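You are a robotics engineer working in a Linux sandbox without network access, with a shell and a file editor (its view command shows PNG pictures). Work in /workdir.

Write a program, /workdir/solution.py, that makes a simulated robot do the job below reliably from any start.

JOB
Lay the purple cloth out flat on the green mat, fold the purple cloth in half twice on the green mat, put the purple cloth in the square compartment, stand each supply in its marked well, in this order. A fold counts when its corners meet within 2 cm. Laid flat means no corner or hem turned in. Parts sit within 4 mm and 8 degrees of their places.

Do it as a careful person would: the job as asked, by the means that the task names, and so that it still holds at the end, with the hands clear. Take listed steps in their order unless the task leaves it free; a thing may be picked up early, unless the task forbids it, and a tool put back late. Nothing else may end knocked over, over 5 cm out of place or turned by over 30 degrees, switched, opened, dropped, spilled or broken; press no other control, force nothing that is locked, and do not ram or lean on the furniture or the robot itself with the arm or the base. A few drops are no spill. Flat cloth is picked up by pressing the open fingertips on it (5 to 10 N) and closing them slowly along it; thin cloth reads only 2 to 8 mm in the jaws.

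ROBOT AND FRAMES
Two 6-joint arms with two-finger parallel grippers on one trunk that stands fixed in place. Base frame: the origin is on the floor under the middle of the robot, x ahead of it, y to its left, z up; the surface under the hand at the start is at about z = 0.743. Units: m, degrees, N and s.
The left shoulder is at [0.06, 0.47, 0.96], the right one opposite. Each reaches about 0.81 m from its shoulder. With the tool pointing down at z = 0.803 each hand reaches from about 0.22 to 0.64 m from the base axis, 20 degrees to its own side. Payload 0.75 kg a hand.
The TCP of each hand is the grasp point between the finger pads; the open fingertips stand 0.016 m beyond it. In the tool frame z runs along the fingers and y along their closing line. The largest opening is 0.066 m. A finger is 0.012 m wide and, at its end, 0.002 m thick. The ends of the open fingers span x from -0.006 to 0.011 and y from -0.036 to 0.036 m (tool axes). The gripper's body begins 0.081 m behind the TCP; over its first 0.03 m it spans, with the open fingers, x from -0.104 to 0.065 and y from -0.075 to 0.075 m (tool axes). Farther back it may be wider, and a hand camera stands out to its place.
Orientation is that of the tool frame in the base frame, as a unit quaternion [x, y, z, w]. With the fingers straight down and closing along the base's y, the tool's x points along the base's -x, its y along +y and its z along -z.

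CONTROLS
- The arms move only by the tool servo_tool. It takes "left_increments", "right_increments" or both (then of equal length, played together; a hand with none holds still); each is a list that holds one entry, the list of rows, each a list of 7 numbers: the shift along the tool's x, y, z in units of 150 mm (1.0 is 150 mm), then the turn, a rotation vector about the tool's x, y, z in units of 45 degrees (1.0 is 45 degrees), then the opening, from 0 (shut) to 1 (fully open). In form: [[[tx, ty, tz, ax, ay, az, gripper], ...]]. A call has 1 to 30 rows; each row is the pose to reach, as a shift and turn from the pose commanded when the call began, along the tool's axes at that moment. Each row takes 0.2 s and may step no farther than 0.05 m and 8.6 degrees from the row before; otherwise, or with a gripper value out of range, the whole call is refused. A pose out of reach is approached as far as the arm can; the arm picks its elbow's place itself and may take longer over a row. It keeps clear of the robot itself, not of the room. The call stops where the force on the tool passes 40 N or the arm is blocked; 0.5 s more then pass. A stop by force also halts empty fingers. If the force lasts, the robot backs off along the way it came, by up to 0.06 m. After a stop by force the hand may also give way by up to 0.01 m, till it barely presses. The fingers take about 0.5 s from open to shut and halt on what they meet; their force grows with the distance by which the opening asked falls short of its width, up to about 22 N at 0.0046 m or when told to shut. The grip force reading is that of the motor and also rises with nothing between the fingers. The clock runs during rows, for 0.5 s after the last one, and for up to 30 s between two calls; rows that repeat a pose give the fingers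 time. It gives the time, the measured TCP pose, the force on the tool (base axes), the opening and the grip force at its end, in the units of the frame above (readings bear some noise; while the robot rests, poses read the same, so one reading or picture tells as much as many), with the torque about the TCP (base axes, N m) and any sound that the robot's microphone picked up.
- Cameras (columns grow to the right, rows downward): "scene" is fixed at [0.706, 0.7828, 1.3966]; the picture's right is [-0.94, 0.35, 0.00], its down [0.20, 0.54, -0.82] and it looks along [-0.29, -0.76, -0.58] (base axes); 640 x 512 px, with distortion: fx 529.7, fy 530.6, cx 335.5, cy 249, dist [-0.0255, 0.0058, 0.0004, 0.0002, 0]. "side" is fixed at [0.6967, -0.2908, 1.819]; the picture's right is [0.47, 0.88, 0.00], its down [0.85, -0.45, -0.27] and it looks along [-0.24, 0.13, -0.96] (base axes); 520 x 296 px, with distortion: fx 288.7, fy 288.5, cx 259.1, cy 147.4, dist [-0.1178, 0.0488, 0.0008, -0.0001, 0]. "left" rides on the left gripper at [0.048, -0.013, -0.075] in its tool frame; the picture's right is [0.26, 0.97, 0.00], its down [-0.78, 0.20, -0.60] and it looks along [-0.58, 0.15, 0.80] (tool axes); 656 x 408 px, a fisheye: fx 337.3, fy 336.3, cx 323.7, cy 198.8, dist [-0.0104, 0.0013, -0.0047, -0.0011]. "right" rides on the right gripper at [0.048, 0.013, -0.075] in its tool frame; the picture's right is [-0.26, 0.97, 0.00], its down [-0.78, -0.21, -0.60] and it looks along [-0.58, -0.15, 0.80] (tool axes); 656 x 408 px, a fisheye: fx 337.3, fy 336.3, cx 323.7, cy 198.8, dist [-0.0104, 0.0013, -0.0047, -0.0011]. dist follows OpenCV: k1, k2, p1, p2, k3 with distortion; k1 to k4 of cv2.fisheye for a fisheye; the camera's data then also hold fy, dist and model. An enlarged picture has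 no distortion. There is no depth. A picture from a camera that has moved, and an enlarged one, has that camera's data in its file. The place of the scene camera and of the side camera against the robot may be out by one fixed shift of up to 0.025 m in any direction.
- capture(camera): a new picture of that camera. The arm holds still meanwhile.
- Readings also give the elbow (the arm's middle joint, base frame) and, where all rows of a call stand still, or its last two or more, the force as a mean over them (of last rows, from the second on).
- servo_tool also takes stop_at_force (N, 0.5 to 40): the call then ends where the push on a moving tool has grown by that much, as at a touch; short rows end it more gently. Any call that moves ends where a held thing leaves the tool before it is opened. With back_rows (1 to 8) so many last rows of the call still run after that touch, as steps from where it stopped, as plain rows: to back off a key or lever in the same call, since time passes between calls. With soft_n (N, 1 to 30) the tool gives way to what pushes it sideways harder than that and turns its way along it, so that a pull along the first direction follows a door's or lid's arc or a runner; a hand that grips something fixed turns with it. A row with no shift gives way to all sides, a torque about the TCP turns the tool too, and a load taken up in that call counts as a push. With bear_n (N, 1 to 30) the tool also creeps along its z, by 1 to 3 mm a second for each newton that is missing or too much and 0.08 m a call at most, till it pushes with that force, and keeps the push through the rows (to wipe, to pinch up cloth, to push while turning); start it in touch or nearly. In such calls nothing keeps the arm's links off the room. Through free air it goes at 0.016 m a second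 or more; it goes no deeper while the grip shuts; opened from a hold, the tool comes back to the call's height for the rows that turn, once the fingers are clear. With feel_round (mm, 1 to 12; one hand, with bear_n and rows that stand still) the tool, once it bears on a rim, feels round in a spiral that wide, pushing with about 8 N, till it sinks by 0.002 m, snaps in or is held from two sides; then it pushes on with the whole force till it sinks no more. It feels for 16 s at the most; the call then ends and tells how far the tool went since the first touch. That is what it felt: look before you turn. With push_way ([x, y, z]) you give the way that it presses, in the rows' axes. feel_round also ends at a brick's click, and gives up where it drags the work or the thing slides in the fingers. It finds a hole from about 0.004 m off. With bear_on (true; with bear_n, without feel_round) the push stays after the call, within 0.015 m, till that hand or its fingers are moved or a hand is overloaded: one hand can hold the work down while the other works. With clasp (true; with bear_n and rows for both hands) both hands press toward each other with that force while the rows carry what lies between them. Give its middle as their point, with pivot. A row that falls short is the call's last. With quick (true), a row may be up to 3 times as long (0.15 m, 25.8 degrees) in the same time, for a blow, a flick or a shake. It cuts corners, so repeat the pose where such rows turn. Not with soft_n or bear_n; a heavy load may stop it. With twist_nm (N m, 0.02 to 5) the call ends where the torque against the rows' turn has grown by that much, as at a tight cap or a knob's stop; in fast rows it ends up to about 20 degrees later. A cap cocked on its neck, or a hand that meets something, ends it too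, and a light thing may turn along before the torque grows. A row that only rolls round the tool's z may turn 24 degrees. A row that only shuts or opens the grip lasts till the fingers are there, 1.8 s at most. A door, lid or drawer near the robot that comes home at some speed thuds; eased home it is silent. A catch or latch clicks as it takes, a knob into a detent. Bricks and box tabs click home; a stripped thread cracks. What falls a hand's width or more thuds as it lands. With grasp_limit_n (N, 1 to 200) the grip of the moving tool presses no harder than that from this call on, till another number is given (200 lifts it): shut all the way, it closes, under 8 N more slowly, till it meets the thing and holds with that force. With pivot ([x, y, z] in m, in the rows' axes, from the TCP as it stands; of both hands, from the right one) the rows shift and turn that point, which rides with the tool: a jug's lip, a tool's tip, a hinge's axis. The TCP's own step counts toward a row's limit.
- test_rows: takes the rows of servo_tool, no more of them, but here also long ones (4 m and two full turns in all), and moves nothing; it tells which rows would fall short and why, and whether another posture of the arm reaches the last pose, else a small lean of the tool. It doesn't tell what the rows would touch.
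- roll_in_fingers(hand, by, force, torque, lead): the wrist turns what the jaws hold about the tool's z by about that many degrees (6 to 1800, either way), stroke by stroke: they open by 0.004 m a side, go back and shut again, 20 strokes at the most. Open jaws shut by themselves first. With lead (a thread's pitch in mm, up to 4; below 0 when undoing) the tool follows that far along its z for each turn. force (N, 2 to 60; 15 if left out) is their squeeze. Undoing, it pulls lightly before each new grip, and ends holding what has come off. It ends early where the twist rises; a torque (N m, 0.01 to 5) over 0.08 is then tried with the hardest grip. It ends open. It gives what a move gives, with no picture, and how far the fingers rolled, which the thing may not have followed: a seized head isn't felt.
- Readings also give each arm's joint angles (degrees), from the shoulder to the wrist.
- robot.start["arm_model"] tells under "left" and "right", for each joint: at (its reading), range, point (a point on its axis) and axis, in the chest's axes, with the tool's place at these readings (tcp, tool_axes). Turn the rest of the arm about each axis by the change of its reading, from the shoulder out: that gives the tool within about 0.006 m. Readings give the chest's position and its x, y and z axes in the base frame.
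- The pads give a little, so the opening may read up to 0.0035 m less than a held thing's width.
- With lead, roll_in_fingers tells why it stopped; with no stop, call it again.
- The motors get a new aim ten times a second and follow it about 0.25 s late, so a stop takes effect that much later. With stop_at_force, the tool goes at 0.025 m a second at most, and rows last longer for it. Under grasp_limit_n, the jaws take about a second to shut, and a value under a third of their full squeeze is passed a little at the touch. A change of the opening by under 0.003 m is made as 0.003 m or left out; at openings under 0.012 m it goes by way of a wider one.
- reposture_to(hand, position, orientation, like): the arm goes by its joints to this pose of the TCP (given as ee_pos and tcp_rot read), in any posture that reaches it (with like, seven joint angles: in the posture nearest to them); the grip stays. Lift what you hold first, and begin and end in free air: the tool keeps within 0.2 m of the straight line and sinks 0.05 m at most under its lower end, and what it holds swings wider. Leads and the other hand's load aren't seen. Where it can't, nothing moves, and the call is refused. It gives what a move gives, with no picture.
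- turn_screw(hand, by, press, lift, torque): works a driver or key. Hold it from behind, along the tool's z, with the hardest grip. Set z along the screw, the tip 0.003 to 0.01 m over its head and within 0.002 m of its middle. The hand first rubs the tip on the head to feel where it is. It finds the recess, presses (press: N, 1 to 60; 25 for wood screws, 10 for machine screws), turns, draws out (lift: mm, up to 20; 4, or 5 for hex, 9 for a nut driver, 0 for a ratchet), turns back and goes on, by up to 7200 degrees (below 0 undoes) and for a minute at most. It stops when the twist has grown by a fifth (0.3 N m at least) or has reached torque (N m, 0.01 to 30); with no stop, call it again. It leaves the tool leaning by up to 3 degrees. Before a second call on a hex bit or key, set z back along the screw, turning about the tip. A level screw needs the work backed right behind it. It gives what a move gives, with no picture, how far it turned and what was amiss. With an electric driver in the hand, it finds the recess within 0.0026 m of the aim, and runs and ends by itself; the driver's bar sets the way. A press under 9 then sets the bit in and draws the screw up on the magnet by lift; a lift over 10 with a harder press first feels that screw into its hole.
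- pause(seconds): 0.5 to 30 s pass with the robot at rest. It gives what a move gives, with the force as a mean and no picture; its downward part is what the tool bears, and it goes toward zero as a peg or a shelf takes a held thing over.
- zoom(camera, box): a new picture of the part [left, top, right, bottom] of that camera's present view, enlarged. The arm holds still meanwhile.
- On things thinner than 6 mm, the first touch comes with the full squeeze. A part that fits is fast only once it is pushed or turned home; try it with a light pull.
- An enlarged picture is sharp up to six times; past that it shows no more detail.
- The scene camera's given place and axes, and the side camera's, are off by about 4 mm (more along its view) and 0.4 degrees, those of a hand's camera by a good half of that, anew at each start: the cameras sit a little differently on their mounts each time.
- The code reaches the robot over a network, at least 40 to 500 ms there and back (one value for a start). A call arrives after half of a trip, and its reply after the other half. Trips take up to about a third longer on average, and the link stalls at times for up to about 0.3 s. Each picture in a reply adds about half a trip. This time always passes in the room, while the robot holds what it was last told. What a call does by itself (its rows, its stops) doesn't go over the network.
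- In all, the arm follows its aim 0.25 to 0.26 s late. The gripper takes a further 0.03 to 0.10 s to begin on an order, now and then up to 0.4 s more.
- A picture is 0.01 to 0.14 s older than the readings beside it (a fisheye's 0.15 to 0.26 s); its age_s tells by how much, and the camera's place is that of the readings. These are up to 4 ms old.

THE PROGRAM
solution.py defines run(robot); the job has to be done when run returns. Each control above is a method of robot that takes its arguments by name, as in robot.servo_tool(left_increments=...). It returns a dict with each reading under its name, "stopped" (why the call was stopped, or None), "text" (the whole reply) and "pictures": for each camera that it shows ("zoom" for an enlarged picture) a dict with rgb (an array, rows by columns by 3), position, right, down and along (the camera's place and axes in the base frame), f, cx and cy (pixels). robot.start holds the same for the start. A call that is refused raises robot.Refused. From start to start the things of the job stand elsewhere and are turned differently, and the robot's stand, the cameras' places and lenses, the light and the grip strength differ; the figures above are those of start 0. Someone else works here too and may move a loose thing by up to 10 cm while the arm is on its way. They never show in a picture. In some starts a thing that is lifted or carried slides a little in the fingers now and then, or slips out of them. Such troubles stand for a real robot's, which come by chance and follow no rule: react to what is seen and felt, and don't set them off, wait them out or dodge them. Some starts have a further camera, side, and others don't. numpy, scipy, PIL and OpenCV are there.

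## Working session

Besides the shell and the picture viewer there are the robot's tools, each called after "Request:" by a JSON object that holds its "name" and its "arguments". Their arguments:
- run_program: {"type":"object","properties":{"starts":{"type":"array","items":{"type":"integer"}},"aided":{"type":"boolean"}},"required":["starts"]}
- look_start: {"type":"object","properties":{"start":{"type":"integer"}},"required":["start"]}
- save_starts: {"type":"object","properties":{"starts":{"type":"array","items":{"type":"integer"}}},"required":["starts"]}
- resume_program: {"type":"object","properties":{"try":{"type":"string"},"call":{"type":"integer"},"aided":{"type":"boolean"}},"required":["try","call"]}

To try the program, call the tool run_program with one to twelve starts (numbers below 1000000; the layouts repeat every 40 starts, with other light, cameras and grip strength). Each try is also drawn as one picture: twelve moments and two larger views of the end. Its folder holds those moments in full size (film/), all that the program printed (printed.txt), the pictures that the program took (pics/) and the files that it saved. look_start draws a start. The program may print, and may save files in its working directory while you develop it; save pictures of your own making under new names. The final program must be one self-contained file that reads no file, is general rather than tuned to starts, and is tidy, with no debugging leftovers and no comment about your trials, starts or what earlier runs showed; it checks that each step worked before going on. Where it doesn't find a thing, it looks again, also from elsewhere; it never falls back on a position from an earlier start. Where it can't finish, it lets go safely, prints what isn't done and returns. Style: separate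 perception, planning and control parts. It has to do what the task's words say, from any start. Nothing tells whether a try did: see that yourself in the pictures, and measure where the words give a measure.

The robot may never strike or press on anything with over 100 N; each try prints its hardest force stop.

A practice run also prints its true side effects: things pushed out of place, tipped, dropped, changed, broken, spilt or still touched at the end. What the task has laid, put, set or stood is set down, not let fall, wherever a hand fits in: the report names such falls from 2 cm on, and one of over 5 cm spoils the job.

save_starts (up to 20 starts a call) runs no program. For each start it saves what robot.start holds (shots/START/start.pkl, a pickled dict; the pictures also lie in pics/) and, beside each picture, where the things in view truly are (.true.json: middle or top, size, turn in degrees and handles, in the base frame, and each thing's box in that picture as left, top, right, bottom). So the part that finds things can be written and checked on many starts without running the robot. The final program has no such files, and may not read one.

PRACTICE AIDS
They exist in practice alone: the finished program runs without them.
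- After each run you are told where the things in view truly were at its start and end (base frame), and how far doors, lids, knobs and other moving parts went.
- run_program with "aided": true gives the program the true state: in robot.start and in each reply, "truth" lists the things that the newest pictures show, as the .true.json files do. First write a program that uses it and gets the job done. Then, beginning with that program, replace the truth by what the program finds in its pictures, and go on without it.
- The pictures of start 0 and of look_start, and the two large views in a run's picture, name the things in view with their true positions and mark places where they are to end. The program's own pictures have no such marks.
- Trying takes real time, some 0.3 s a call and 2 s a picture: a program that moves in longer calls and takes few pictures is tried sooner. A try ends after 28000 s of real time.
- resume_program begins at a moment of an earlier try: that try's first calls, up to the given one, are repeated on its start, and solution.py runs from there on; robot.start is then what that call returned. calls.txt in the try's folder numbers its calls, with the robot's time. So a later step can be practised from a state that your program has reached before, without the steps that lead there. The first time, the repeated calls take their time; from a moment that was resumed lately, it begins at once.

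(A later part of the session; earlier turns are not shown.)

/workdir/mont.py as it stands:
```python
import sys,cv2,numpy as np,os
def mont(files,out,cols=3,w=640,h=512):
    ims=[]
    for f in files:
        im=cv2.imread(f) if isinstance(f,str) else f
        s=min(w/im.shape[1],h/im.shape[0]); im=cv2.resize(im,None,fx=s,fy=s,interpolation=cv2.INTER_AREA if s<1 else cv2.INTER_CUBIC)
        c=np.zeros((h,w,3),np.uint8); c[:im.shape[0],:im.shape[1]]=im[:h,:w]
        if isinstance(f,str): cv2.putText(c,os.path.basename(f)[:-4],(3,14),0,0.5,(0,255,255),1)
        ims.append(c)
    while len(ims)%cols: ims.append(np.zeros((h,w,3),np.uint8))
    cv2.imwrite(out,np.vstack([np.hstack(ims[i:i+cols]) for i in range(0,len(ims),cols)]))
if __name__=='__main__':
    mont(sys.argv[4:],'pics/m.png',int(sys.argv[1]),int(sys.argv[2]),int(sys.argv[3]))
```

View /workdir/pics/m.png

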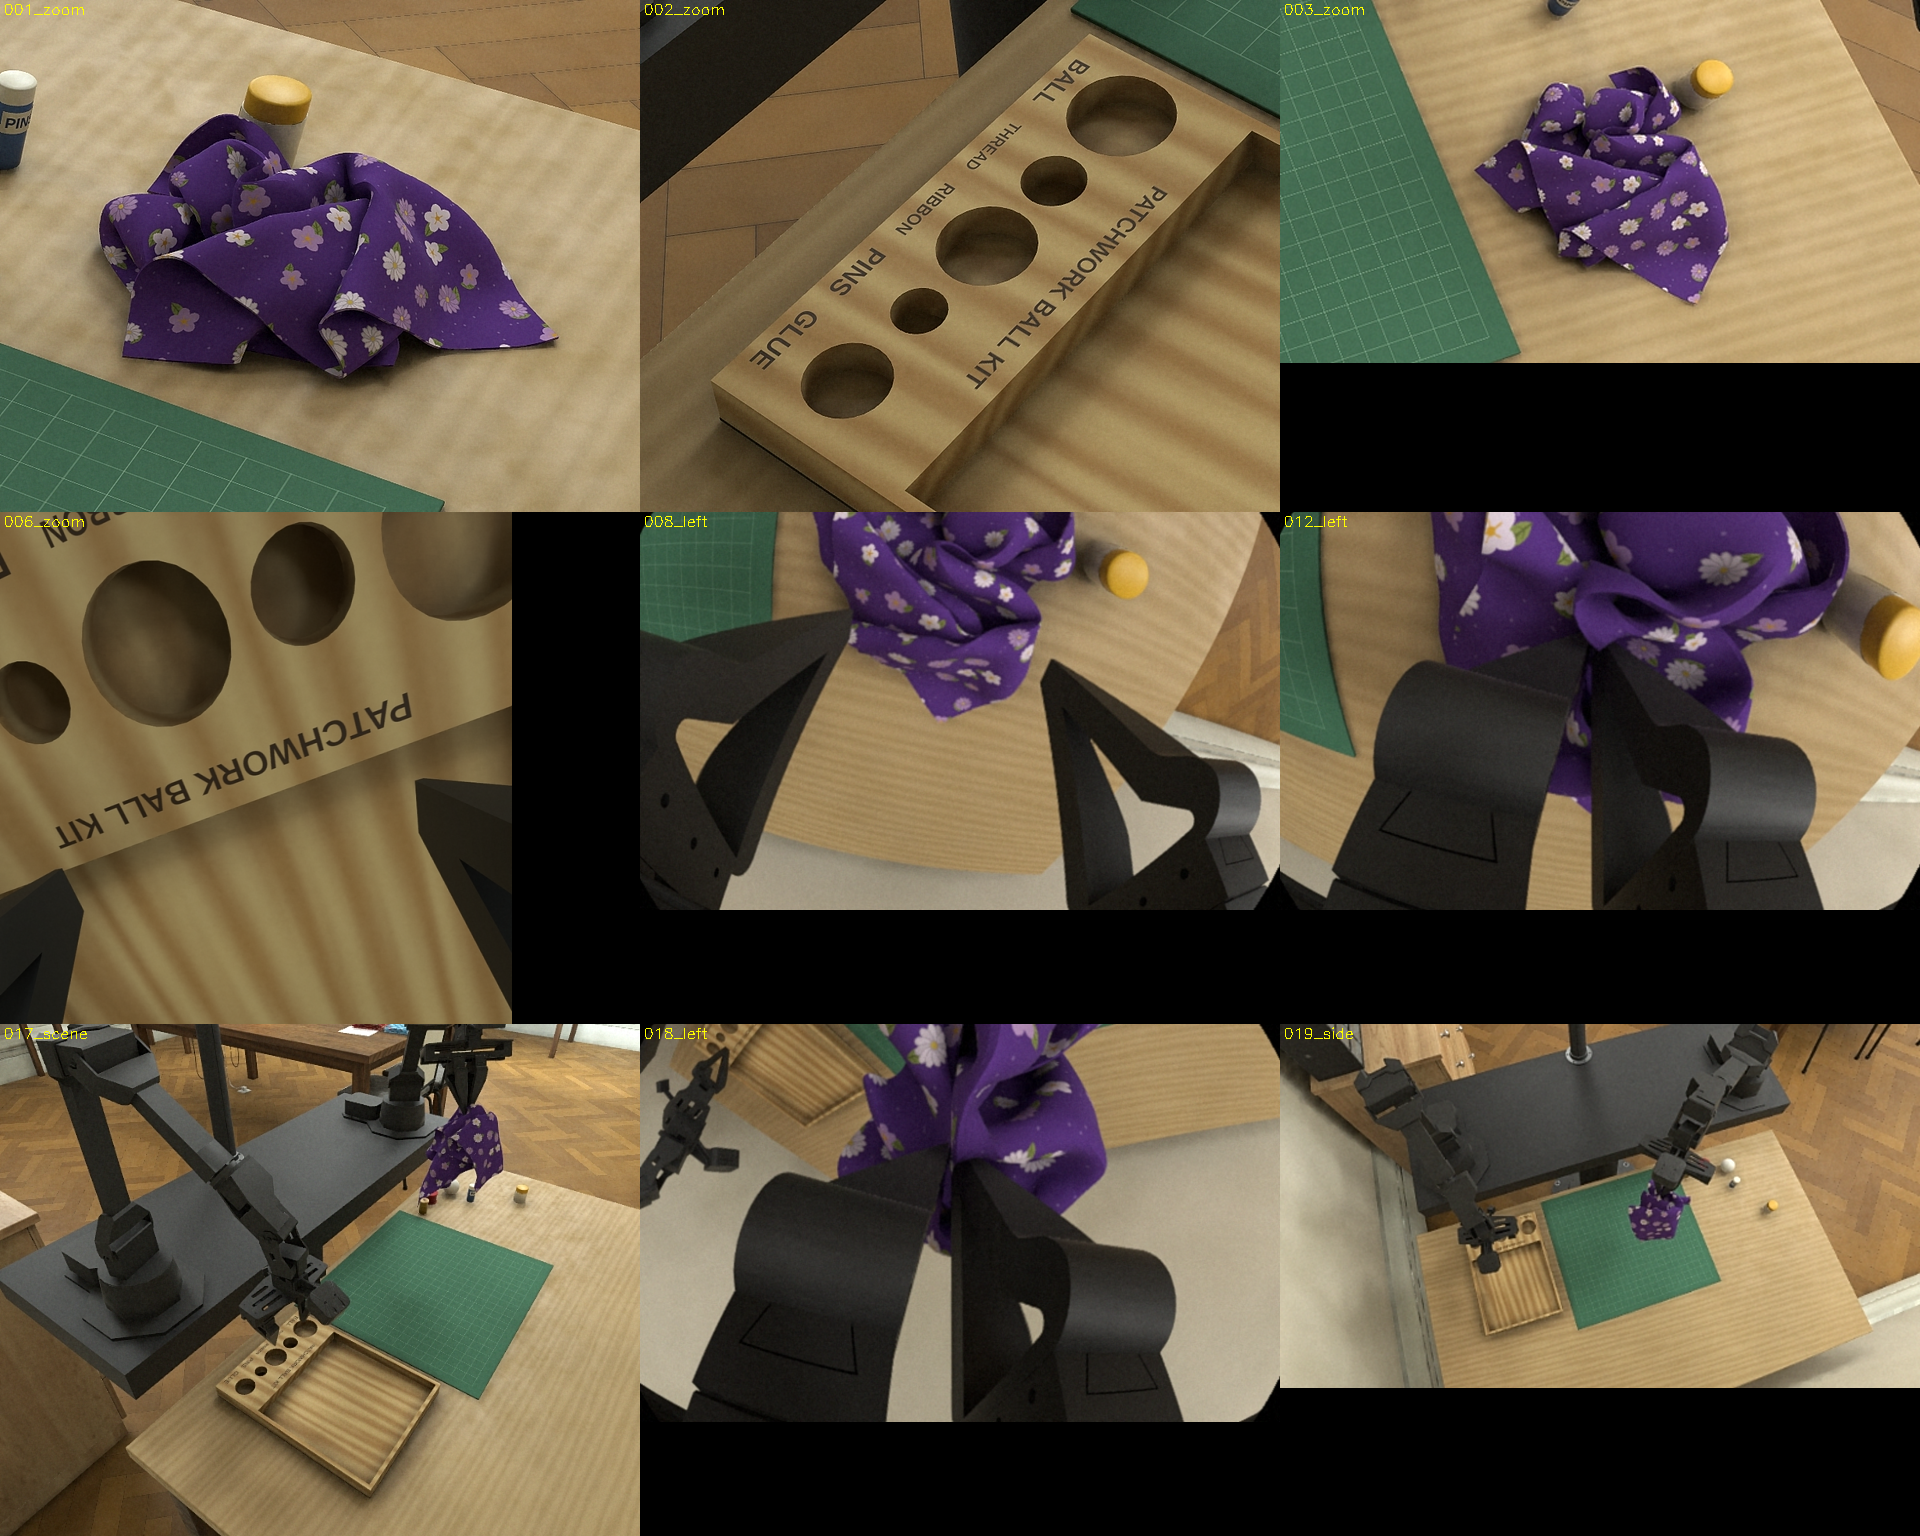

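Request:
{"name": "run_program", "arguments": {"starts": [2,8,4,6], "aided": true}}

```text
start 2: the program ran to its end; ended at 124 s after 126 calls; force stops 1, the hardest at 44 N; side effects: none; picture: runs/003_start2/film.png
truly, at the start (base frame, m): purple cloth middle [0.493, 0.319, 0.762], its own corners [[0.431, 0.41, 0.741], [0.456, 0.295, 0.741], [0.454, 0.218, 0.741], [0.588, 0.375, 0.741]], 21% lying open; green mat top [0.425, -0.04, 0.743], turned -90.0 degrees; square compartment top [0.452, -0.395, 0.745], turned -90.0 degrees; small foam ball middle [0.318, 0.416, 0.762], turned -176.0 degrees; small glue pot middle [0.283, 0.287, 0.761], turned -179.0 degrees; blue pin tube middle [0.38, 0.317, 0.764], turned 25.0 degrees; red ribbon roll middle [0.393, 0.388, 0.755], turned -64.0 degrees; gold thread bobbin middle [0.263, 0.233, 0.76], turned 78.0 degrees
truly, at the end (base frame, m): purple cloth middle [0.493, 0.319, 0.762], its own corners [[0.431, 0.41, 0.741], [0.456, 0.295, 0.741], [0.454, 0.218, 0.741], [0.588, 0.375, 0.741]], 21% lying open; green mat top [0.425, -0.04, 0.743], turned -90.0 degrees; square compartment top [0.452, -0.395, 0.745], turned -90.0 degrees; small foam ball middle [0.318, 0.416, 0.762], turned -176.0 degrees; small glue pot middle [0.283, 0.287, 0.761], turned -179.0 degrees; blue pin tube middle [0.38, 0.317, 0.764], turned 25.0 degrees; red ribbon roll middle [0.393, 0.388, 0.755], turned -64.0 degrees; gold thread bobbin middle [0.263, 0.233, 0.76], turned 78.0 degrees; wooden kit case middle [0.41, -0.395, 0.752], turned -90.0 degrees
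.4, -2.3, 2.3] op 0.0400  
#111 t=111.9 real=166 right cmd [ 0.375 -0.15   0.765] err [-2.1 -3.9 -3.1] F [-0.4, -2.5, 1.9] op 0.0400  
#112 t=113.0 real=168 right cmd [ 0.375 -0.15   0.76 ] err [-2.1 -3.9 -1.5] F [-2.5, -4.1, 6.8] op 0.0396  
#114 t=114.3 real=170 right cmd [ 0.375 -0.15   0.755] err [-1.9 -3.5  3.4] F [-6.1, -6.4, 17.9] op 0.0388  
#115 t=115.4 real=171 right cmd [ 0.375 -0.15   0.75 ] err [-1.7 -3.1  8.3] F [-9.9, -10.8, 25.2] op 0.0380  
#117 t=116.7 real=175 right cmd [ 0.375 -0.15   0.745] err [-1.5 -2.8 13.2] F [-14.8, -16.0, 33.4] op 0.0376  
#118 t=117.6 real=176 right cmd [ 0.375 -0.15   0.74 ] err [-1.7 -3.4 18.5] F [-3.5, -4.5, 8.9] op 0.0388 stopped in row 2 (right hand): the force on the tool passed its limit at 44 N (the readings are from after the stop); the commanded pose is now the measured one ['stops so far: 1, the hardest at 44 N', 'stopped in row 2 (right hand): the force on the tool passed its limit at 44 N (the readings are from after the stop); the commanded pose is now the measured one']
#120 t=118.4 real=178 right cmd [ 0.375 -0.15   0.77 ] err [-4.7 -6.   4.9] F [-0.7, -0.3, -3.4] op 0.0400  ['stops so far: 1, the hardest at 44 N']
#121 t=120.2 real=179 right cmd [ 0.375 -0.15   0.77 ] err [ 0.3 -1.2  5.5] F [-0.4, -0.4, 2.1] op 0.0400  ['stops so far: 1, the hardest at 44 N']
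time: 120.2
left_ee_pos: [0.3318, 0.4524, 1.0506]
left_tcp_rot: [0.0, 1.0, 0.0, -0.005]
left_force: [0.1, 0.2, 0.5]
left_mean force: [0.74, 0.08, 0.5]
left_ft_torque: [0.03, 0.13, -0.02]
left_opening: 0.066
left_grip_force: 0.0
left_joint angles: [3.6, -16.0, 0.0, 108.7, 0.1, 87.8, 3.6]
left_elbow: [0.0351, 0.4721, 1.265]
right_ee_pos: [0.3753, -0.1512, 0.7755]
right_tcp_rot: [-0.006, 1.0, 0.003, 0.0]
right_force: [-0.4, -0.4, 2.1]
right_mean force: [-0.01, 0.27, -0.49]
right_ft_torque: [-0.12, 0.12, 0.02]
right_opening: 0.04
right_grip_force: 0.1
right_joint angles: [45.2, 35.0, 0.0, 95.8, 0.3, 49.0, 44.3]
right_elbow: [0.216, -0.3129, 1.171]
right joints allow a turn about the tool's z of: [130.0, -220.0]
chest position: [-0.0, -0.0001, 0.9601]
chest axes: [[1.0, 0.0, 0.0], [0.0, 1.0, 0.0], [0.0, 0.0, 1.0]]
stops so far: 1, the hardest at 44 N
#123 t=121.8 real=183 right cmd [ 0.375 -0.15   0.82 ] err [ -4.2  -5.2 -14. ] F [-0.3, -0.5, -3.9] op 0.0400  ['stops so far: 1, the hardest at 44 N']
#125 t=123.4 real=186 right cmd [ 0.33 -0.1   1.  ] err [ -0.7   0.2 -15.1] F [-0.1, 0.6, -2.0] op 0.0400  ['stops so far: 1, the hardest at 44 N']

start 8: the program ran to its end; ended at 158 s after 126 calls; force stops 1, the hardest at 41 N; side effects: none; picture: runs/003_start8/film.png
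truly, at the start (base frame, m): purple cloth middle [0.662, 0.312, 0.761], its own corners [[0.601, 0.4, 0.741], [0.57, 0.289, 0.741], [0.581, 0.257, 0.742], [0.705, 0.332, 0.78]], 20% lying open; green mat top [0.525, -0.04, 0.743], turned -90.0 degrees; square compartment top [0.552, -0.395, 0.745], turned -90.0 degrees; small foam ball middle [0.385, 0.367, 0.762], turned -76.0 degrees; small glue pot middle [0.381, 0.285, 0.761], turned -175.0 degrees; blue pin tube middle [0.443, 0.372, 0.764], turned 106.0 degrees; red ribbon roll middle [0.349, 0.22, 0.755], turned -3.0 degrees; gold thread bobbin middle [0.491, 0.227, 0.76], turned 126.0 degrees
truly, at the end (base frame, m): purple cloth middle [0.662, 0.312, 0.761], its own corners [[0.601, 0.4, 0.741], [0.57, 0.289, 0.741], [0.581, 0.257, 0.742], [0.705, 0.332, 0.78]], 20% lying open; green mat top [0.525, -0.04, 0.743], turned -90.0 degrees; square compartment top [0.552, -0.395, 0.745], turned -90.0 degrees; small foam ball middle [0.385, 0.367, 0.762], turned -76.0 degrees; small glue pot middle [0.381, 0.285, 0.761], turned -175.0 degrees; blue pin tube middle [0.443, 0.372, 0.764], turned 106.0 degrees; red ribbon roll middle [0.349, 0.22, 0.755], turned -3.0 degrees; gold thread bobbin middle [0.491, 0.227, 0.76], turned 126.0 degrees; wooden kit case middle [0.51, -0.395, 0.752], turned -90.0 degrees
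1, -1.0, 2.5] op 0.0400  
#111 t=141.6 real=206 right cmd [ 0.475 -0.15   0.765] err [-2.3 -1.8 -4.7] F [-1.9, -1.3, 2.1] op 0.0400  
#112 t=142.9 real=207 right cmd [ 0.475 -0.15   0.76 ] err [-2.2 -1.5 -0.2] F [-5.0, -3.8, 9.5] op 0.0395  
#114 t=144.7 real=211 right cmd [ 0.475 -0.15   0.755] err [-1.7 -1.2  4.4] F [-6.8, -5.7, 19.0] op 0.0390  
#115 t=146.1 real=213 right cmd [ 0.475 -0.15   0.75 ] err [-1.6 -1.   9.3] F [-11.8, -9.8, 21.3] op 0.0385  
#117 t=147.9 real=217 right cmd [ 0.475 -0.15   0.745] err [-1.4 -0.7 14.1] F [-13.6, -9.9, 30.0] op 0.0380  
#118 t=149.3 real=218 right cmd [ 0.475 -0.15   0.74 ] err [-1.4 -1.5 19.7] F [-2.6, -3.4, 6.2] op 0.0393 stopped in row 3 (right hand): the force on the tool passed its limit at 41 N (the readings are from after the stop); the commanded pose is now the measured one ['stops so far: 1, the hardest at 41 N', 'stopped in row 3 (right hand): the force on the tool passed its limit at 41 N (the readings are from after the stop); the commanded pose is now the measured one']
#120 t=150.7 real=221 right cmd [ 0.475 -0.15   0.77 ] err [-5.5 -4.6  2. ] F [-0.3, -0.8, -3.2] op 0.0400  ['stops so far: 1, the hardest at 41 N']
#121 t=152.7 real=224 right cmd [ 0.475 -0.15   0.77 ] err [-0.8 -0.8  3.3] F [0.6, 0.3, 1.3] op 0.0400  ['stops so far: 1, the hardest at 41 N']
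time: 152.7
left_ee_pos: [0.3298, 0.4506, 1.0516]
left_tcp_rot: [0.003, 1.0, 0.001, -0.003]
left_force: [0.8, 0.5, 0.3]
left_mean force: [0.72, 0.2, 0.5]
left_ft_torque: [-0.01, 0.05, 0.02]
left_opening: 0.0658
left_grip_force: 0.0
left_joint angles: [4.2, -16.4, 0.0, 108.9, -0.1, 88.0, 3.9]
left_elbow: [0.0319, 0.472, 1.265]
right_ee_pos: [0.4742, -0.1508, 0.7733]
right_tcp_rot: [-0.008, 1.0, -0.001, -0.003]
right_force: [0.6, 0.3, 1.3]
right_mean force: [1.03, 0.83, -0.88]
right_ft_torque: [-0.12, 0.11, 0.04]
right_opening: 0.04
right_grip_force: 0.1
right_joint angles: [37.5, 47.6, 0.0, 71.3, 0.3, 61.5, 36.5]
right_elbow: [0.268, -0.311, 1.1178]
right joints allow a turn about the tool's z of: [130.0, -210.0]
chest position: [-0.0, 0.0001, 0.9599]
chest axes: [[1.0, 0.0, 0.0], [0.0, 1.0, 0.0], [0.0, 0.0, 1.0]]
stops so far: 1, the hardest at 41 N
#123 t=154.8 real=227 right cmd [ 0.475 -0.15   0.82 ] err [ -5.6  -4.6 -15.8] F [-0.7, 0.8, -2.5] op 0.0400  ['stops so far: 1, the hardest at 41 N']
#125 t=157.2 real=232 right cmd [ 0.33 -0.1   1.  ] err [  0.   -1.6 -11.8] F [-0.6, -0.8, -2.9] op 0.0400  ['stops so far: 1, the hardest at 41 N']

start 4: the program ran to its end; ended at 153 s after 126 calls; force stops 1, the hardest at 41 N; side effects: none; picture: runs/003_start4/film.png
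truly, at the start (base frame, m): purple cloth middle [0.533, 0.323, 0.762], its own corners [[0.449, 0.377, 0.741], [0.502, 0.286, 0.741], [0.503, 0.214, 0.741], [0.653, 0.369, 0.743]], 21% lying open; green mat top [0.475, -0.04, 0.743], turned -90.0 degrees; square compartment top [0.502, -0.395, 0.745], turned -90.0 degrees; small foam ball middle [0.43, 0.313, 0.762], turned -84.0 degrees; small glue pot middle [0.328, 0.225, 0.761], turned -143.0 degrees; blue pin tube middle [0.412, 0.246, 0.764], turned 143.0 degrees; red ribbon roll middle [0.308, 0.42, 0.755], turned -12.0 degrees; gold thread bobbin middle [0.37, 0.315, 0.76], turned 8.0 degrees
truly, at the end (base frame, m): purple cloth middle [0.533, 0.323, 0.762], its own corners [[0.449, 0.377, 0.741], [0.502, 0.286, 0.741], [0.503, 0.214, 0.741], [0.653, 0.369, 0.743]], 21% lying open; green mat top [0.475, -0.04, 0.743], turned -90.0 degrees; square compartment top [0.502, -0.395, 0.745], turned -90.0 degrees; small foam ball middle [0.43, 0.313, 0.762], turned -84.0 degrees; small glue pot middle [0.328, 0.225, 0.761], turned -143.0 degrees; blue pin tube middle [0.412, 0.246, 0.764], turned 143.0 degrees; red ribbon roll middle [0.308, 0.42, 0.755], turned -12.0 degrees; gold thread bobbin middle [0.37, 0.315, 0.76], turned 8.0 degrees; wooden kit case middle [0.46, -0.395, 0.752], turned -90.0 degrees
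, -1.4, 2.3] op 0.0400  
#111 t=137.4 real=207 right cmd [ 0.425 -0.15   0.765] err [-2.  -3.7 -3.2] F [-0.3, -0.6, 1.1] op 0.0400  
#112 t=138.8 real=209 right cmd [ 0.425 -0.15   0.76 ] err [-2.4 -3.9 -1.7] F [-5.0, -3.9, 7.0] op 0.0402  
#114 t=140.5 real=213 right cmd [ 0.425 -0.15   0.755] err [-2.1 -3.6  3.2] F [-6.5, -6.4, 14.8] op 0.0408  
#115 t=141.9 real=214 right cmd [ 0.425 -0.15   0.75 ] err [-1.9 -3.4  8.1] F [-10.0, -8.4, 23.1] op 0.0412  
#117 t=143.7 real=218 right cmd [ 0.425 -0.15   0.745] err [-1.6 -3.2 13.2] F [-13.5, -11.6, 31.1] op 0.0418  
#118 t=144.9 real=220 right cmd [ 0.425 -0.15   0.74 ] err [-2.  -3.5 18.2] F [-3.3, -2.9, 4.5] op 0.0404 stopped in row 3 (right hand): the force on the tool passed its limit at 41 N (the readings are from after the stop); the commanded pose is now the measured one ['stops so far: 1, the hardest at 41 N', 'stopped in row 3 (right hand): the force on the tool passed its limit at 41 N (the readings are from after the stop); the commanded pose is now the measured one']
#120 t=146.3 real=223 right cmd [ 0.425 -0.15   0.77 ] err [-4.6 -6.   5.7] F [3.0, 1.3, -3.2] op 0.0400  ['stops so far: 1, the hardest at 41 N']
#121 t=148.3 real=225 right cmd [ 0.425 -0.15   0.77 ] err [-0.1 -1.8  6.1] F [0.1, 0.1, 1.9] op 0.0400  ['stops so far: 1, the hardest at 41 N']
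time: 148.3
left_ee_pos: [0.3276, 0.4486, 1.0501]
left_tcp_rot: [0.001, 1.0, 0.0, -0.008]
left_force: [0.4, 0.3, -0.2]
left_mean force: [0.12, -0.18, 0.01]
left_ft_torque: [0.03, 0.03, 0.0]
left_opening: 0.0659
left_grip_force: 0.1
left_joint angles: [4.5, -16.5, 0.0, 109.3, 0.1, 88.1, 4.4]
left_elbow: [0.032, 0.4721, 1.265]
right_ee_pos: [0.4249, -0.1518, 0.7761]
right_tcp_rot: [0.008, 1.0, -0.001, 0.001]
right_force: [0.1, 0.1, 1.9]
right_mean force: [1.97, 1.65, -0.85]
right_ft_torque: [-0.08, 0.12, -0.02]
right_opening: 0.04
right_grip_force: 0.1
right_joint angles: [41.1, 40.4, 0.0, 85.0, -0.2, 54.6, 42.1]
right_elbow: [0.2411, -0.3121, 1.1501]
right joints allow a turn about the tool's z of: [130.0, -210.0]
chest position: [-0.0001, -0.0, 0.9599]
chest axes: [[1.0, 0.0, 0.0], [0.0, 1.0, 0.0], [0.0, 0.0, 1.0]]
stops so far: 1, the hardest at 41 N
#123 t=150.4 real=229 right cmd [ 0.425 -0.15   0.82 ] err [ -5.4  -6.3 -14.4] F [0.3, -0.2, -3.5] op 0.0400  ['stops so far: 1, the hardest at 41 N']
#125 t=152.6 real=233 right cmd [ 0.33 -0.1   1.  ] err [ -0.6  -0.9 -14.9] F [-0.8, -0.7, -1.7] op 0.0400  ['stops so far: 1, the hardest at 41 N']

start 6: the program ran to its end; ended at 135 s after 126 calls; force stops 1, the hardest at 41 N; side effects: none; picture: runs/003_start6/film.png
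truly, at the start (base frame, m): purple cloth middle [0.525, 0.302, 0.763], its own corners [[0.456, 0.383, 0.741], [0.485, 0.268, 0.741], [0.479, 0.192, 0.741], [0.649, 0.363, 0.742]], 26% lying open; green mat top [0.425, -0.04, 0.743], turned -90.0 degrees; square compartment top [0.452, -0.395, 0.745], turned -90.0 degrees; small foam ball middle [0.334, 0.355, 0.762], turned 18.0 degrees; small glue pot middle [0.307, 0.288, 0.761], turned 159.0 degrees; blue pin tube middle [0.347, 0.22, 0.764], turned -168.0 degrees; red ribbon roll middle [0.42, 0.46, 0.755], turned 156.0 degrees; gold thread bobbin middle [0.366, 0.291, 0.76], turned -18.0 degrees; wooden kit case middle [0.41, -0.395, 0.752], turned -90.0 degrees
truly, at the end (base frame, m): purple cloth middle [0.525, 0.302, 0.763], its own corners [[0.456, 0.383, 0.741], [0.485, 0.268, 0.741], [0.479, 0.192, 0.741], [0.649, 0.363, 0.742]], 26% lying open; green mat top [0.425, -0.04, 0.743], turned -90.0 degrees; square compartment top [0.452, -0.395, 0.745], turned -90.0 degrees; small foam ball middle [0.334, 0.355, 0.762], turned 18.0 degrees; small glue pot middle [0.307, 0.288, 0.761], turned 159.0 degrees; blue pin tube middle [0.347, 0.22, 0.764], turned -168.0 degrees; red ribbon roll middle [0.42, 0.46, 0.755], turned 156.0 degrees; gold thread bobbin middle [0.366, 0.291, 0.76], turned -18.0 degrees; wooden kit case middle [0.41, -0.395, 0.752], turned -90.0 degrees
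2.9] F [-0.6, -0.4, 1.5] op 0.0399  
#111 t=122.2 real=188 right cmd [ 0.375 -0.15   0.765] err [-2.4 -1.3 -3. ] F [0.0, -0.7, 1.4] op 0.0399  
#112 t=123.4 real=190 right cmd [ 0.375 -0.15   0.76 ] err [-2.1 -0.9 -0.8] F [-0.8, -1.0, 7.8] op 0.0397  
#114 t=124.7 real=193 right cmd [ 0.375 -0.15   0.755] err [-1.9 -0.5  4.1] F [-4.5, -4.7, 17.8] op 0.0389  
#115 t=125.9 real=195 right cmd [ 0.375 -0.15   0.75 ] err [-1.5 -0.1  8.9] F [-7.7, -7.7, 26.3] op 0.0380  
#117 t=127.2 real=198 right cmd [ 0.375 -0.15   0.745] err [-1.4  0.3 13.8] F [-12.3, -13.2, 33.0] op 0.0374  
#118 t=128.3 real=199 right cmd [ 0.375 -0.15   0.74 ] err [-1.6 -0.6 19.1] F [-3.1, -3.3, 4.2] op 0.0393 stopped in row 3 (right hand): the force on the tool passed its limit at 41 N (the readings are from after the stop); the commanded pose is now the measured one ['stops so far: 1, the hardest at 41 N', 'stopped in row 3 (right hand): the force on the tool passed its limit at 41 N (the readings are from after the stop); the commanded pose is now the measured one']
#120 t=129.7 real=203 right cmd [ 0.375 -0.15   0.77 ] err [-4.  -2.7  8.4] F [1.4, 1.7, -3.6] op 0.0393  ['stops so far: 1, the hardest at 41 N']
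#121 t=131.5 real=206 right cmd [ 0.375 -0.15   0.77 ] err [0.3 2.2 6.1] F [0.8, -0.4, 2.5] op 0.0393  ['stops so far: 1, the hardest at 41 N']
time: 131.5
left_ee_pos: [0.3289, 0.452, 1.0519]
left_tcp_rot: [0.0, 1.0, 0.0, -0.005]
left_force: [0.9, 0.3, 0.0]
left_mean force: [0.29, 0.01, 0.29]
left_ft_torque: [-0.02, 0.1, 0.0]
left_opening: 0.0659
left_grip_force: 0.0
left_joint angles: [3.8, -16.5, 0.0, 109.0, 0.1, 88.1, 3.7]
left_elbow: [0.0319, 0.472, 1.265]
right_ee_pos: [0.3753, -0.1478, 0.7761]
right_tcp_rot: [-0.006, 1.0, 0.004, 0.004]
right_force: [0.8, -0.4, 2.5]
right_mean force: [1.82, 1.52, -0.17]
right_ft_torque: [-0.12, 0.09, 0.05]
right_opening: 0.0393
right_grip_force: 0.1
right_joint angles: [45.6, 35.0, 0.0, 95.6, 0.1, 48.7, 44.8]
right_elbow: [0.2151, -0.3122, 1.171]
right joints allow a turn about the tool's z of: [130.0, -220.0]
chest position: [0.0, -0.0001, 0.96]
chest axes: [[1.0, 0.0, 0.0], [0.0, 1.0, 0.0], [0.0, 0.0, 1.0]]
stops so far: 1, the hardest at 41 N
#123 t=133.2 real=210 right cmd [ 0.375 -0.15   0.82 ] err [ -5.8  -4.3 -13.5] F [-0.7, -0.7, -2.8] op 0.0393  ['stops so far: 1, the hardest at 41 N']
#125 t=134.9 real=213 right cmd [ 0.33 -0.1   1.  ] err [ -1.   -2.6 -14.5] F [0.1, -0.1, -2.6] op 0.0393  ['stops so far: 1, the hardest at 41 N']
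```

```bash
cd /workdir; ls -l --time-style=full-iso runs runs/*start2; cut -d' ' -f1 /tmp/load.txt | tr '\n' ' '; cat runs/*start2/printed.txt | cut -c1-250
```

```text
runs:
total 20
drwxr-xr-x 4 agent agent 4096 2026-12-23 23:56:05.549989045 +0000 002_start1
drwxr-xr-x 4 agent agent 4096 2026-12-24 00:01:30.138004562 +0000 003_start2
drwxr-xr-x 4 agent agent 4096 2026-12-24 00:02:16.254006767 +0000 003_start4
drwxr-xr-x 4 agent agent 4096 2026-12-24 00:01:57.110005852 +0000 003_start6
drwxr-xr-x 4 agent agent 4096 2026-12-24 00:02:17.114006808 +0000 003_start8

runs/003_start2:
total 39304
-rw-r--r-- 1 agent agent     2376 1970-01-01 00:00:00.000000000 +0000 calls.txt
drwxr-xr-x 2 agent agent     4096 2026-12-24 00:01:30.121039676 +0000 film
-rw-r--r-- 1 agent agent  1364672 1970-01-01 00:00:00.000000000 +0000 film.png
-rw-r--r-- 1 agent agent 38842789 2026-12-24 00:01:15.474003861 +0000 log.pkl
drwxr-xr-x 2 agent agent     4096 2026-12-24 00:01:15.416630644 +0000 pics
-rw-r--r-- 1 agent agent     7169 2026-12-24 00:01:14.152729651 +0000 printed.txt
-rw-r--r-- 1 agent agent    10144 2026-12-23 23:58:07.250407165 +0000 solution.py
0.01 0.01 0.01 0.01 0.01 0.01 0.00 0.00 0.00 0.00 0.00 0.00 0.00 0.00 0.00 0.00 0.00 0.00 0.00 0.00 0.00 0.00 0.08 0.07 0.07 0.06 0.06 0.05 0.05 0.04 0.04 0.04 0.03 0.03 0.03 0.02 0.02 0.02 0.02 0.02 0.02 0.01 0.01 0.01 0.01 0.09 0.08 0.08 0.07 0.06 0.06 0.05 0.05 0.04 0.12 0.11 0.10 #1 t=2.5 real=3 left cmd [0.33 0.45 1.05] err [ 2.9 -2.3 -2.1] F [3.6, -0.9, 1.3] op 0.0660 right cmd [ 0.33 -0.45  1.05] err [3.4 1.5 1.4] F [4.4, 0.2, 1.5] op 0.0660  
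#6 t=5.2 real=8 left cmd [0.323 0.096 0.873] err [-1.4  6.6 -0.3] F [-3.5, 4.5, 0.1] op 0.0660  
#9 t=7.9 real=11 left cmd [0.286 0.12  0.845] err [  0.2   3.  -10.4] F [3.4, -5.0, -1.8] op 0.0330  
#12 t=10.6 real=15 left cmd [ 0.332 -0.014  0.81 ] err [-0.5  4.7 -1.4] F [-4.1, 7.9, 1.2] op 0.0000  
#15 t=14.0 real=19 left cmd [0.319 0.023 0.819] err [ -3.4   4.8 -17.4] F [3.6, -7.6, -1.3] op 0.0658  
#18 t=17.5 real=25 left cmd [0.284 0.131 0.924] err [ 0.1  0.8 -7.7] F [3.2, -5.1, -0.4] op 0.0658  
#21 t=21.6 real=31 left cmd [0.365 0.069 0.921] err [-1.7  2.  -0.5] F [-5.2, 7.7, -1.1] op 0.0328  
#24 t=24.3 real=37 left cmd [0.466 0.07  0.846] err [-4.3  1.3 -1.5] F [-7.8, 8.1, -0.5] op 0.0000  
#27 t=27.0 real=41 left cmd [0.49  0.062 0.897] err [ -2.6   1.4 -22. ] F [8.7, -8.1, -0.7] op 0.0660  
#30 t=29.9 real=47 left cmd [0.287 0.131 0.846] err [ 1.6  2.2 -7.8] F [4.0, -3.8, -1.6] op 0.0660  
#33 t=32.5 real=51 left cmd [0.387 0.112 0.82 ] err [-4.   2.3  0.1] F [-5.0, 5.3, 1.4] op 0.0330  
#36 t=35.8 real=55 left cmd [0.309 0.025 0.815] err [ 0.7  5.2 -0.6] F [-2.9, 6.5, 0.0] op 0.0000  
#39 t=39.7 real=60 left cmd [0.279 0.003 0.803] err [ 0.9  4.5 -0.6] F [-2.7, 7.0, 0.7] op 0.0658  
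#42 t=42.0 real=63 left cmd [ 0.312 -0.022  0.877] err [-2.5  1.6 -3.2] F [-4.6, 8.6, -0.3] op 0.0658  
#45 t=45.0 real=67 left cmd [0.337 0.12  0.835] err [ -2.7   3.2 -12.6] F [4.2, -5.3, -2.2] op 0.0328  
#48 t=48.1 real=71 left cmd [0.322 0.001 0.86 ] err [-0.5  5.5 -2.3] F [-4.3, 8.6, -0.1] op 0.0000  
#51 t=51.0 real=75 left cmd [0.357 0.122 0.839] err [ -2.7   3.4 -13.7] F [4.7, -5.2, -1.3] op 0.0660  
#54 t=54.7 real=80 left cmd [0.33 0.45 1.05] err [ 1.9  0.6 -6.8] F [-1.0, 0.0, -4.2] op 0.0660  
#55 t=56.9 real=82 right cmd [ 0.414 -0.177  0.9  ] err [-3.3 -3.4  7.5] F [-4.5, -3.4, -0.4] op 0.0660  
#58 t=59.7 real=87 right cmd [ 0.44  -0.125  0.88 ] err [-3.  -4.4  5.3] F [-4.0, -4.0, 0.1] op 0.0330  
#61 t=64.0 real=93 right cmd [ 0.404 -0.161  0.911] err [-1.5 -0.2 -8.3] F [5.1, 5.4, -0.7] op 0.0000  
#64 t=66.4 real=97 right cmd [ 0.369 -0.094  0.803] err [-1.8 -3.4  5.1] F [-3.4, -5.0, 1.1] op 0.0656  
#67 t=69.1 real=101 right cmd [ 0.339 -0.016  0.901] err [-0.1 -4.6  5.8] F [-4.4, -7.3, -0.4] op 0.0656  
#70 t=72.2 real=105 right cmd [ 0.44  -0.228  0.803] err [-3.4  2.3  2.6] F [2.6, 0.9, -0.2] op 0.0328  
#73 t=74.9 real=109 right cmd [ 0.401 -0.177  0.839] err [-2.1 -2.5 -9.8] F [2.6, 3.0, -2.2] op 0.0000  
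#76 t=77.5 real=114 right cmd [ 0.301 -0.173  0.818] err [-2.5 -3.7 -4.5] F [3.5, 4.8, -2.2] op 0.0660  
#79 t=80.7 real=118 right cmd [ 0.373 -0.19   0.842] err [-4.2 -0.6  6.7] F [-4.8, -3.6, 0.3] op 0.0660  
#82 t=83.8 real=122 right cmd [0.337 0.055 0.88 ] err [-0.4 -5.2  4.9] F [-3.9, -8.1, 0.0] op 0.0330  
#85 t=86.7 real=126 right cmd [ 0.326 -0.141  0.871] err [-4.1  1.2 -3.1] F [2.8, 3.2, -0.8] op 0.0000  
#88 t=89.3 real=131 right cmd [ 0.345 -0.096  0.893] err [-2.6 -3.2  6.5] F [-4.6, -5.2, -0.5] op 0.0656  
#91 t=91.9 real=135 right cmd [ 0.329 -0.026  0.886] err [-1.6 -1.6  5.8] F [-4.0, -6.9, -1.5] op 0.0656  
#94 t=95.0 real=139 right cmd [ 0.328 -0.116  0.888] err [-2.4 -0.8 -8.2] F [3.3, 5.8, -0.8] op 0.0328  
#97 t=97.7 real=143 right cmd [ 0.449 -0.128  0.899] err [-5.1 -2.6  1.5] F [-4.1, -3.3, -0.3] op 0.0000  
#100 t=100.2 real=149 right cmd [ 0.35  -0.141  0.913] err [ 2.3 -1.6 -7.2] F [5.1, 3.9, -1.5] op 0.0660  
#103 t=103.7 real=154 right cmd [ 0.33 -0.45  1.05] err [ 2.2  1.5 -3.1] F [1.3, -0.3, -3.7] op 0.0660  
time: 105.0
left_ee_pos: [0.332, 0.4524, 1.0503]
left_tcp_rot: [0.0, 1.0, 0.0, -0.005]
left_force: [0.5, 0.5, -1.0]
left_ft_torque: [0.03, -0.01, -0.02]
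left_opening: 0.066
left_grip_force: 0.1
left_joint angles: [3.6, -15.9, 0.0, 108.7, 0.1, 87.9, 3.6]
left_elbow: [0.0351, 0.4721, 1.265]
right_ee_pos: [0.2957, -0.3962, 0.9012]
right_tcp_rot: [-0.001, 1.0, 0.003, 0.001]
right_force: [0.4, -0.6, 1.6]
right_ft_torque: [-0.04, 0.12, 0.03]
right_opening: 0.066
right_grip_force: 0.1
right_joint angles: [17.2, -12.0, 0.0, 135.3, 0.3, 56.6, 16.8]
right_elbow: [0.0558, -0.471, 1.266]
chest position: [-0.0, 0.0, 0.9601]
chest axes: [[1.0, 0.0, 0.0], [0.0, 1.0, 0.0], [0.0, 0.0, 1.0]]
#107 t=108.3 real=161 right cmd [ 0.375 -0.15   0.8  ] err [-3.6 -5.8 -5.6] F [-3.4, -3.7, 0.5] op 0.0400  
#108 t=109.5 real=162 right cmd [ 0.375 -0.15   0.775] err [-2.8 -4.8 -4.7] F [-3.8, -2.9, 2.5] op 0.0400  
#110 t=110.7 real=165 right cmd [ 0.375 -0.15   0.77 ] err [-2.7 -4.4 -3.7] F [-2.4, -2.3, 2.3] op 0.0400  
#111 t=111.9 real=166 right cmd [ 0.375 -0.15   0.765] err [-2.1 -3.9 -3.1] F [-0.4, -2.5, 1.9] op 0.0400  
#112 t=113.0 real=168 right cmd [ 0.375 -0.15   0.76 ] err [-2.1 -3.9 -1.5] F [-2.5, -4.1, 6.8] op 0.0396  
#114 t=114.3 real=170 right cmd [ 0.375 -0.15   0.755] err [-1.9 -3.5  3.4] F [-6.1, -6.4, 17.9] op 0.0388  
#115 t=115.4 real=171 right cmd [ 0.375 -0.15   0.75 ] err [-1.7 -3.1  8.3] F [-9.9, -10.8, 25.2] op 0.0380  
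#117 t=116.7 real=175 right cmd [ 0.375 -0.15   0.745] err [-1.5 -2.8 13.2] F [-14.8, -16.0, 33.4] op 0.0376  
#118 t=117.6 real=176 right cmd [ 0.375 -0.15   0.74 ] err [-1.7 -3.4 18.5] F [-3.5, -4.5, 8.9] op 0.0388 stopped in row 2 (right hand): the force on the tool passed its limit at 44 N (the readings are from after the stop); the commanded pose is now 
#120 t=118.4 real=178 right cmd [ 0.375 -0.15   0.77 ] err [-4.7 -6.   4.9] F [-0.7, -0.3, -3.4] op 0.0400  ['stops so far: 1, the hardest at 44 N']
#121 t=120.2 real=179 right cmd [ 0.375 -0.15   0.77 ] err [ 0.3 -1.2  5.5] F [-0.4, -0.4, 2.1] op 0.0400  ['stops so far: 1, the hardest at 44 N']
time: 120.2
left_ee_pos: [0.3318, 0.4524, 1.0506]
left_tcp_rot: [0.0, 1.0, 0.0, -0.005]
left_force: [0.1, 0.2, 0.5]
left_mean force: [0.74, 0.08, 0.5]
left_ft_torque: [0.03, 0.13, -0.02]
left_opening: 0.066
left_grip_force: 0.0
left_joint angles: [3.6, -16.0, 0.0, 108.7, 0.1, 87.8, 3.6]
left_elbow: [0.0351, 0.4721, 1.265]
right_ee_pos: [0.3753, -0.1512, 0.7755]
right_tcp_rot: [-0.006, 1.0, 0.003, 0.0]
right_force: [-0.4, -0.4, 2.1]
right_mean force: [-0.01, 0.27, -0.49]
right_ft_torque: [-0.12, 0.12, 0.02]
right_opening: 0.04
right_grip_force: 0.1
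right_joint angles: [45.2, 35.0, 0.0, 95.8, 0.3, 49.0, 44.3]
right_elbow: [0.216, -0.3129, 1.171]
right joints allow a turn about the tool's z of: [130.0, -220.0]
chest position: [-0.0, -0.0001, 0.9601]
chest axes: [[1.0, 0.0, 0.0], [0.0, 1.0, 0.0], [0.0, 0.0, 1.0]]
stops so far: 1, the hardest at 44 N
#123 t=121.8 real=183 right cmd [ 0.375 -0.15   0.82 ] err [ -4.2  -5.2 -14. ] F [-0.3, -0.5, -3.9] op 0.0400  ['stops so far: 1, the hardest at 44 N']
#125 t=123.4 real=186 right cmd [ 0.33 -0.1   1.  ] err [ -0.7   0.2 -15.1] F [-0.1, 0.6, -2.0] op 0.0400  ['stops so far: 1, the hardest at 44 N']
```

```bash
cd /workdir; P=runs/003_start2/pics; ls $P | grep png | tr '\n' ' '; F=($(ls $P/*.png)); python3 mont.py 4 480 330 ${F[5]} ${F[7]} ${F[8]} ${F[9]} ${F[10]} ${F[14]} ${F[24]} ${F[27]} ${F[40]} ${F[41]} ${F[43]} ${F[47]}
```

```text
000_left.png 000_right.png 000_scene.png 000_side.png 002_scene.png 003_zoom.png 004_side.png 005_zoom.png 008_left.png 012_left.png 015_left.png 019_left.png 022_left.png 026_left.png 029_left.png 033_left.png 036_left.png 040_left.png 043_left.png 047_left.png 050_left.png 054_left.png 057_left.png 061_left.png 066_right.png 069_right.png 073_right.png 076_right.png 080_right.png 083_right.png 087_right.png 090_right.png 094_right.png 097_right.png 101_right.png 104_right.png 108_right.png 111_right.png 115_right.png 118_right.png 123_right.png 127_right.png 131_right.png 135_right.png 138_right.png 141_right.png 144_scene.png 146_zoom.png 
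```

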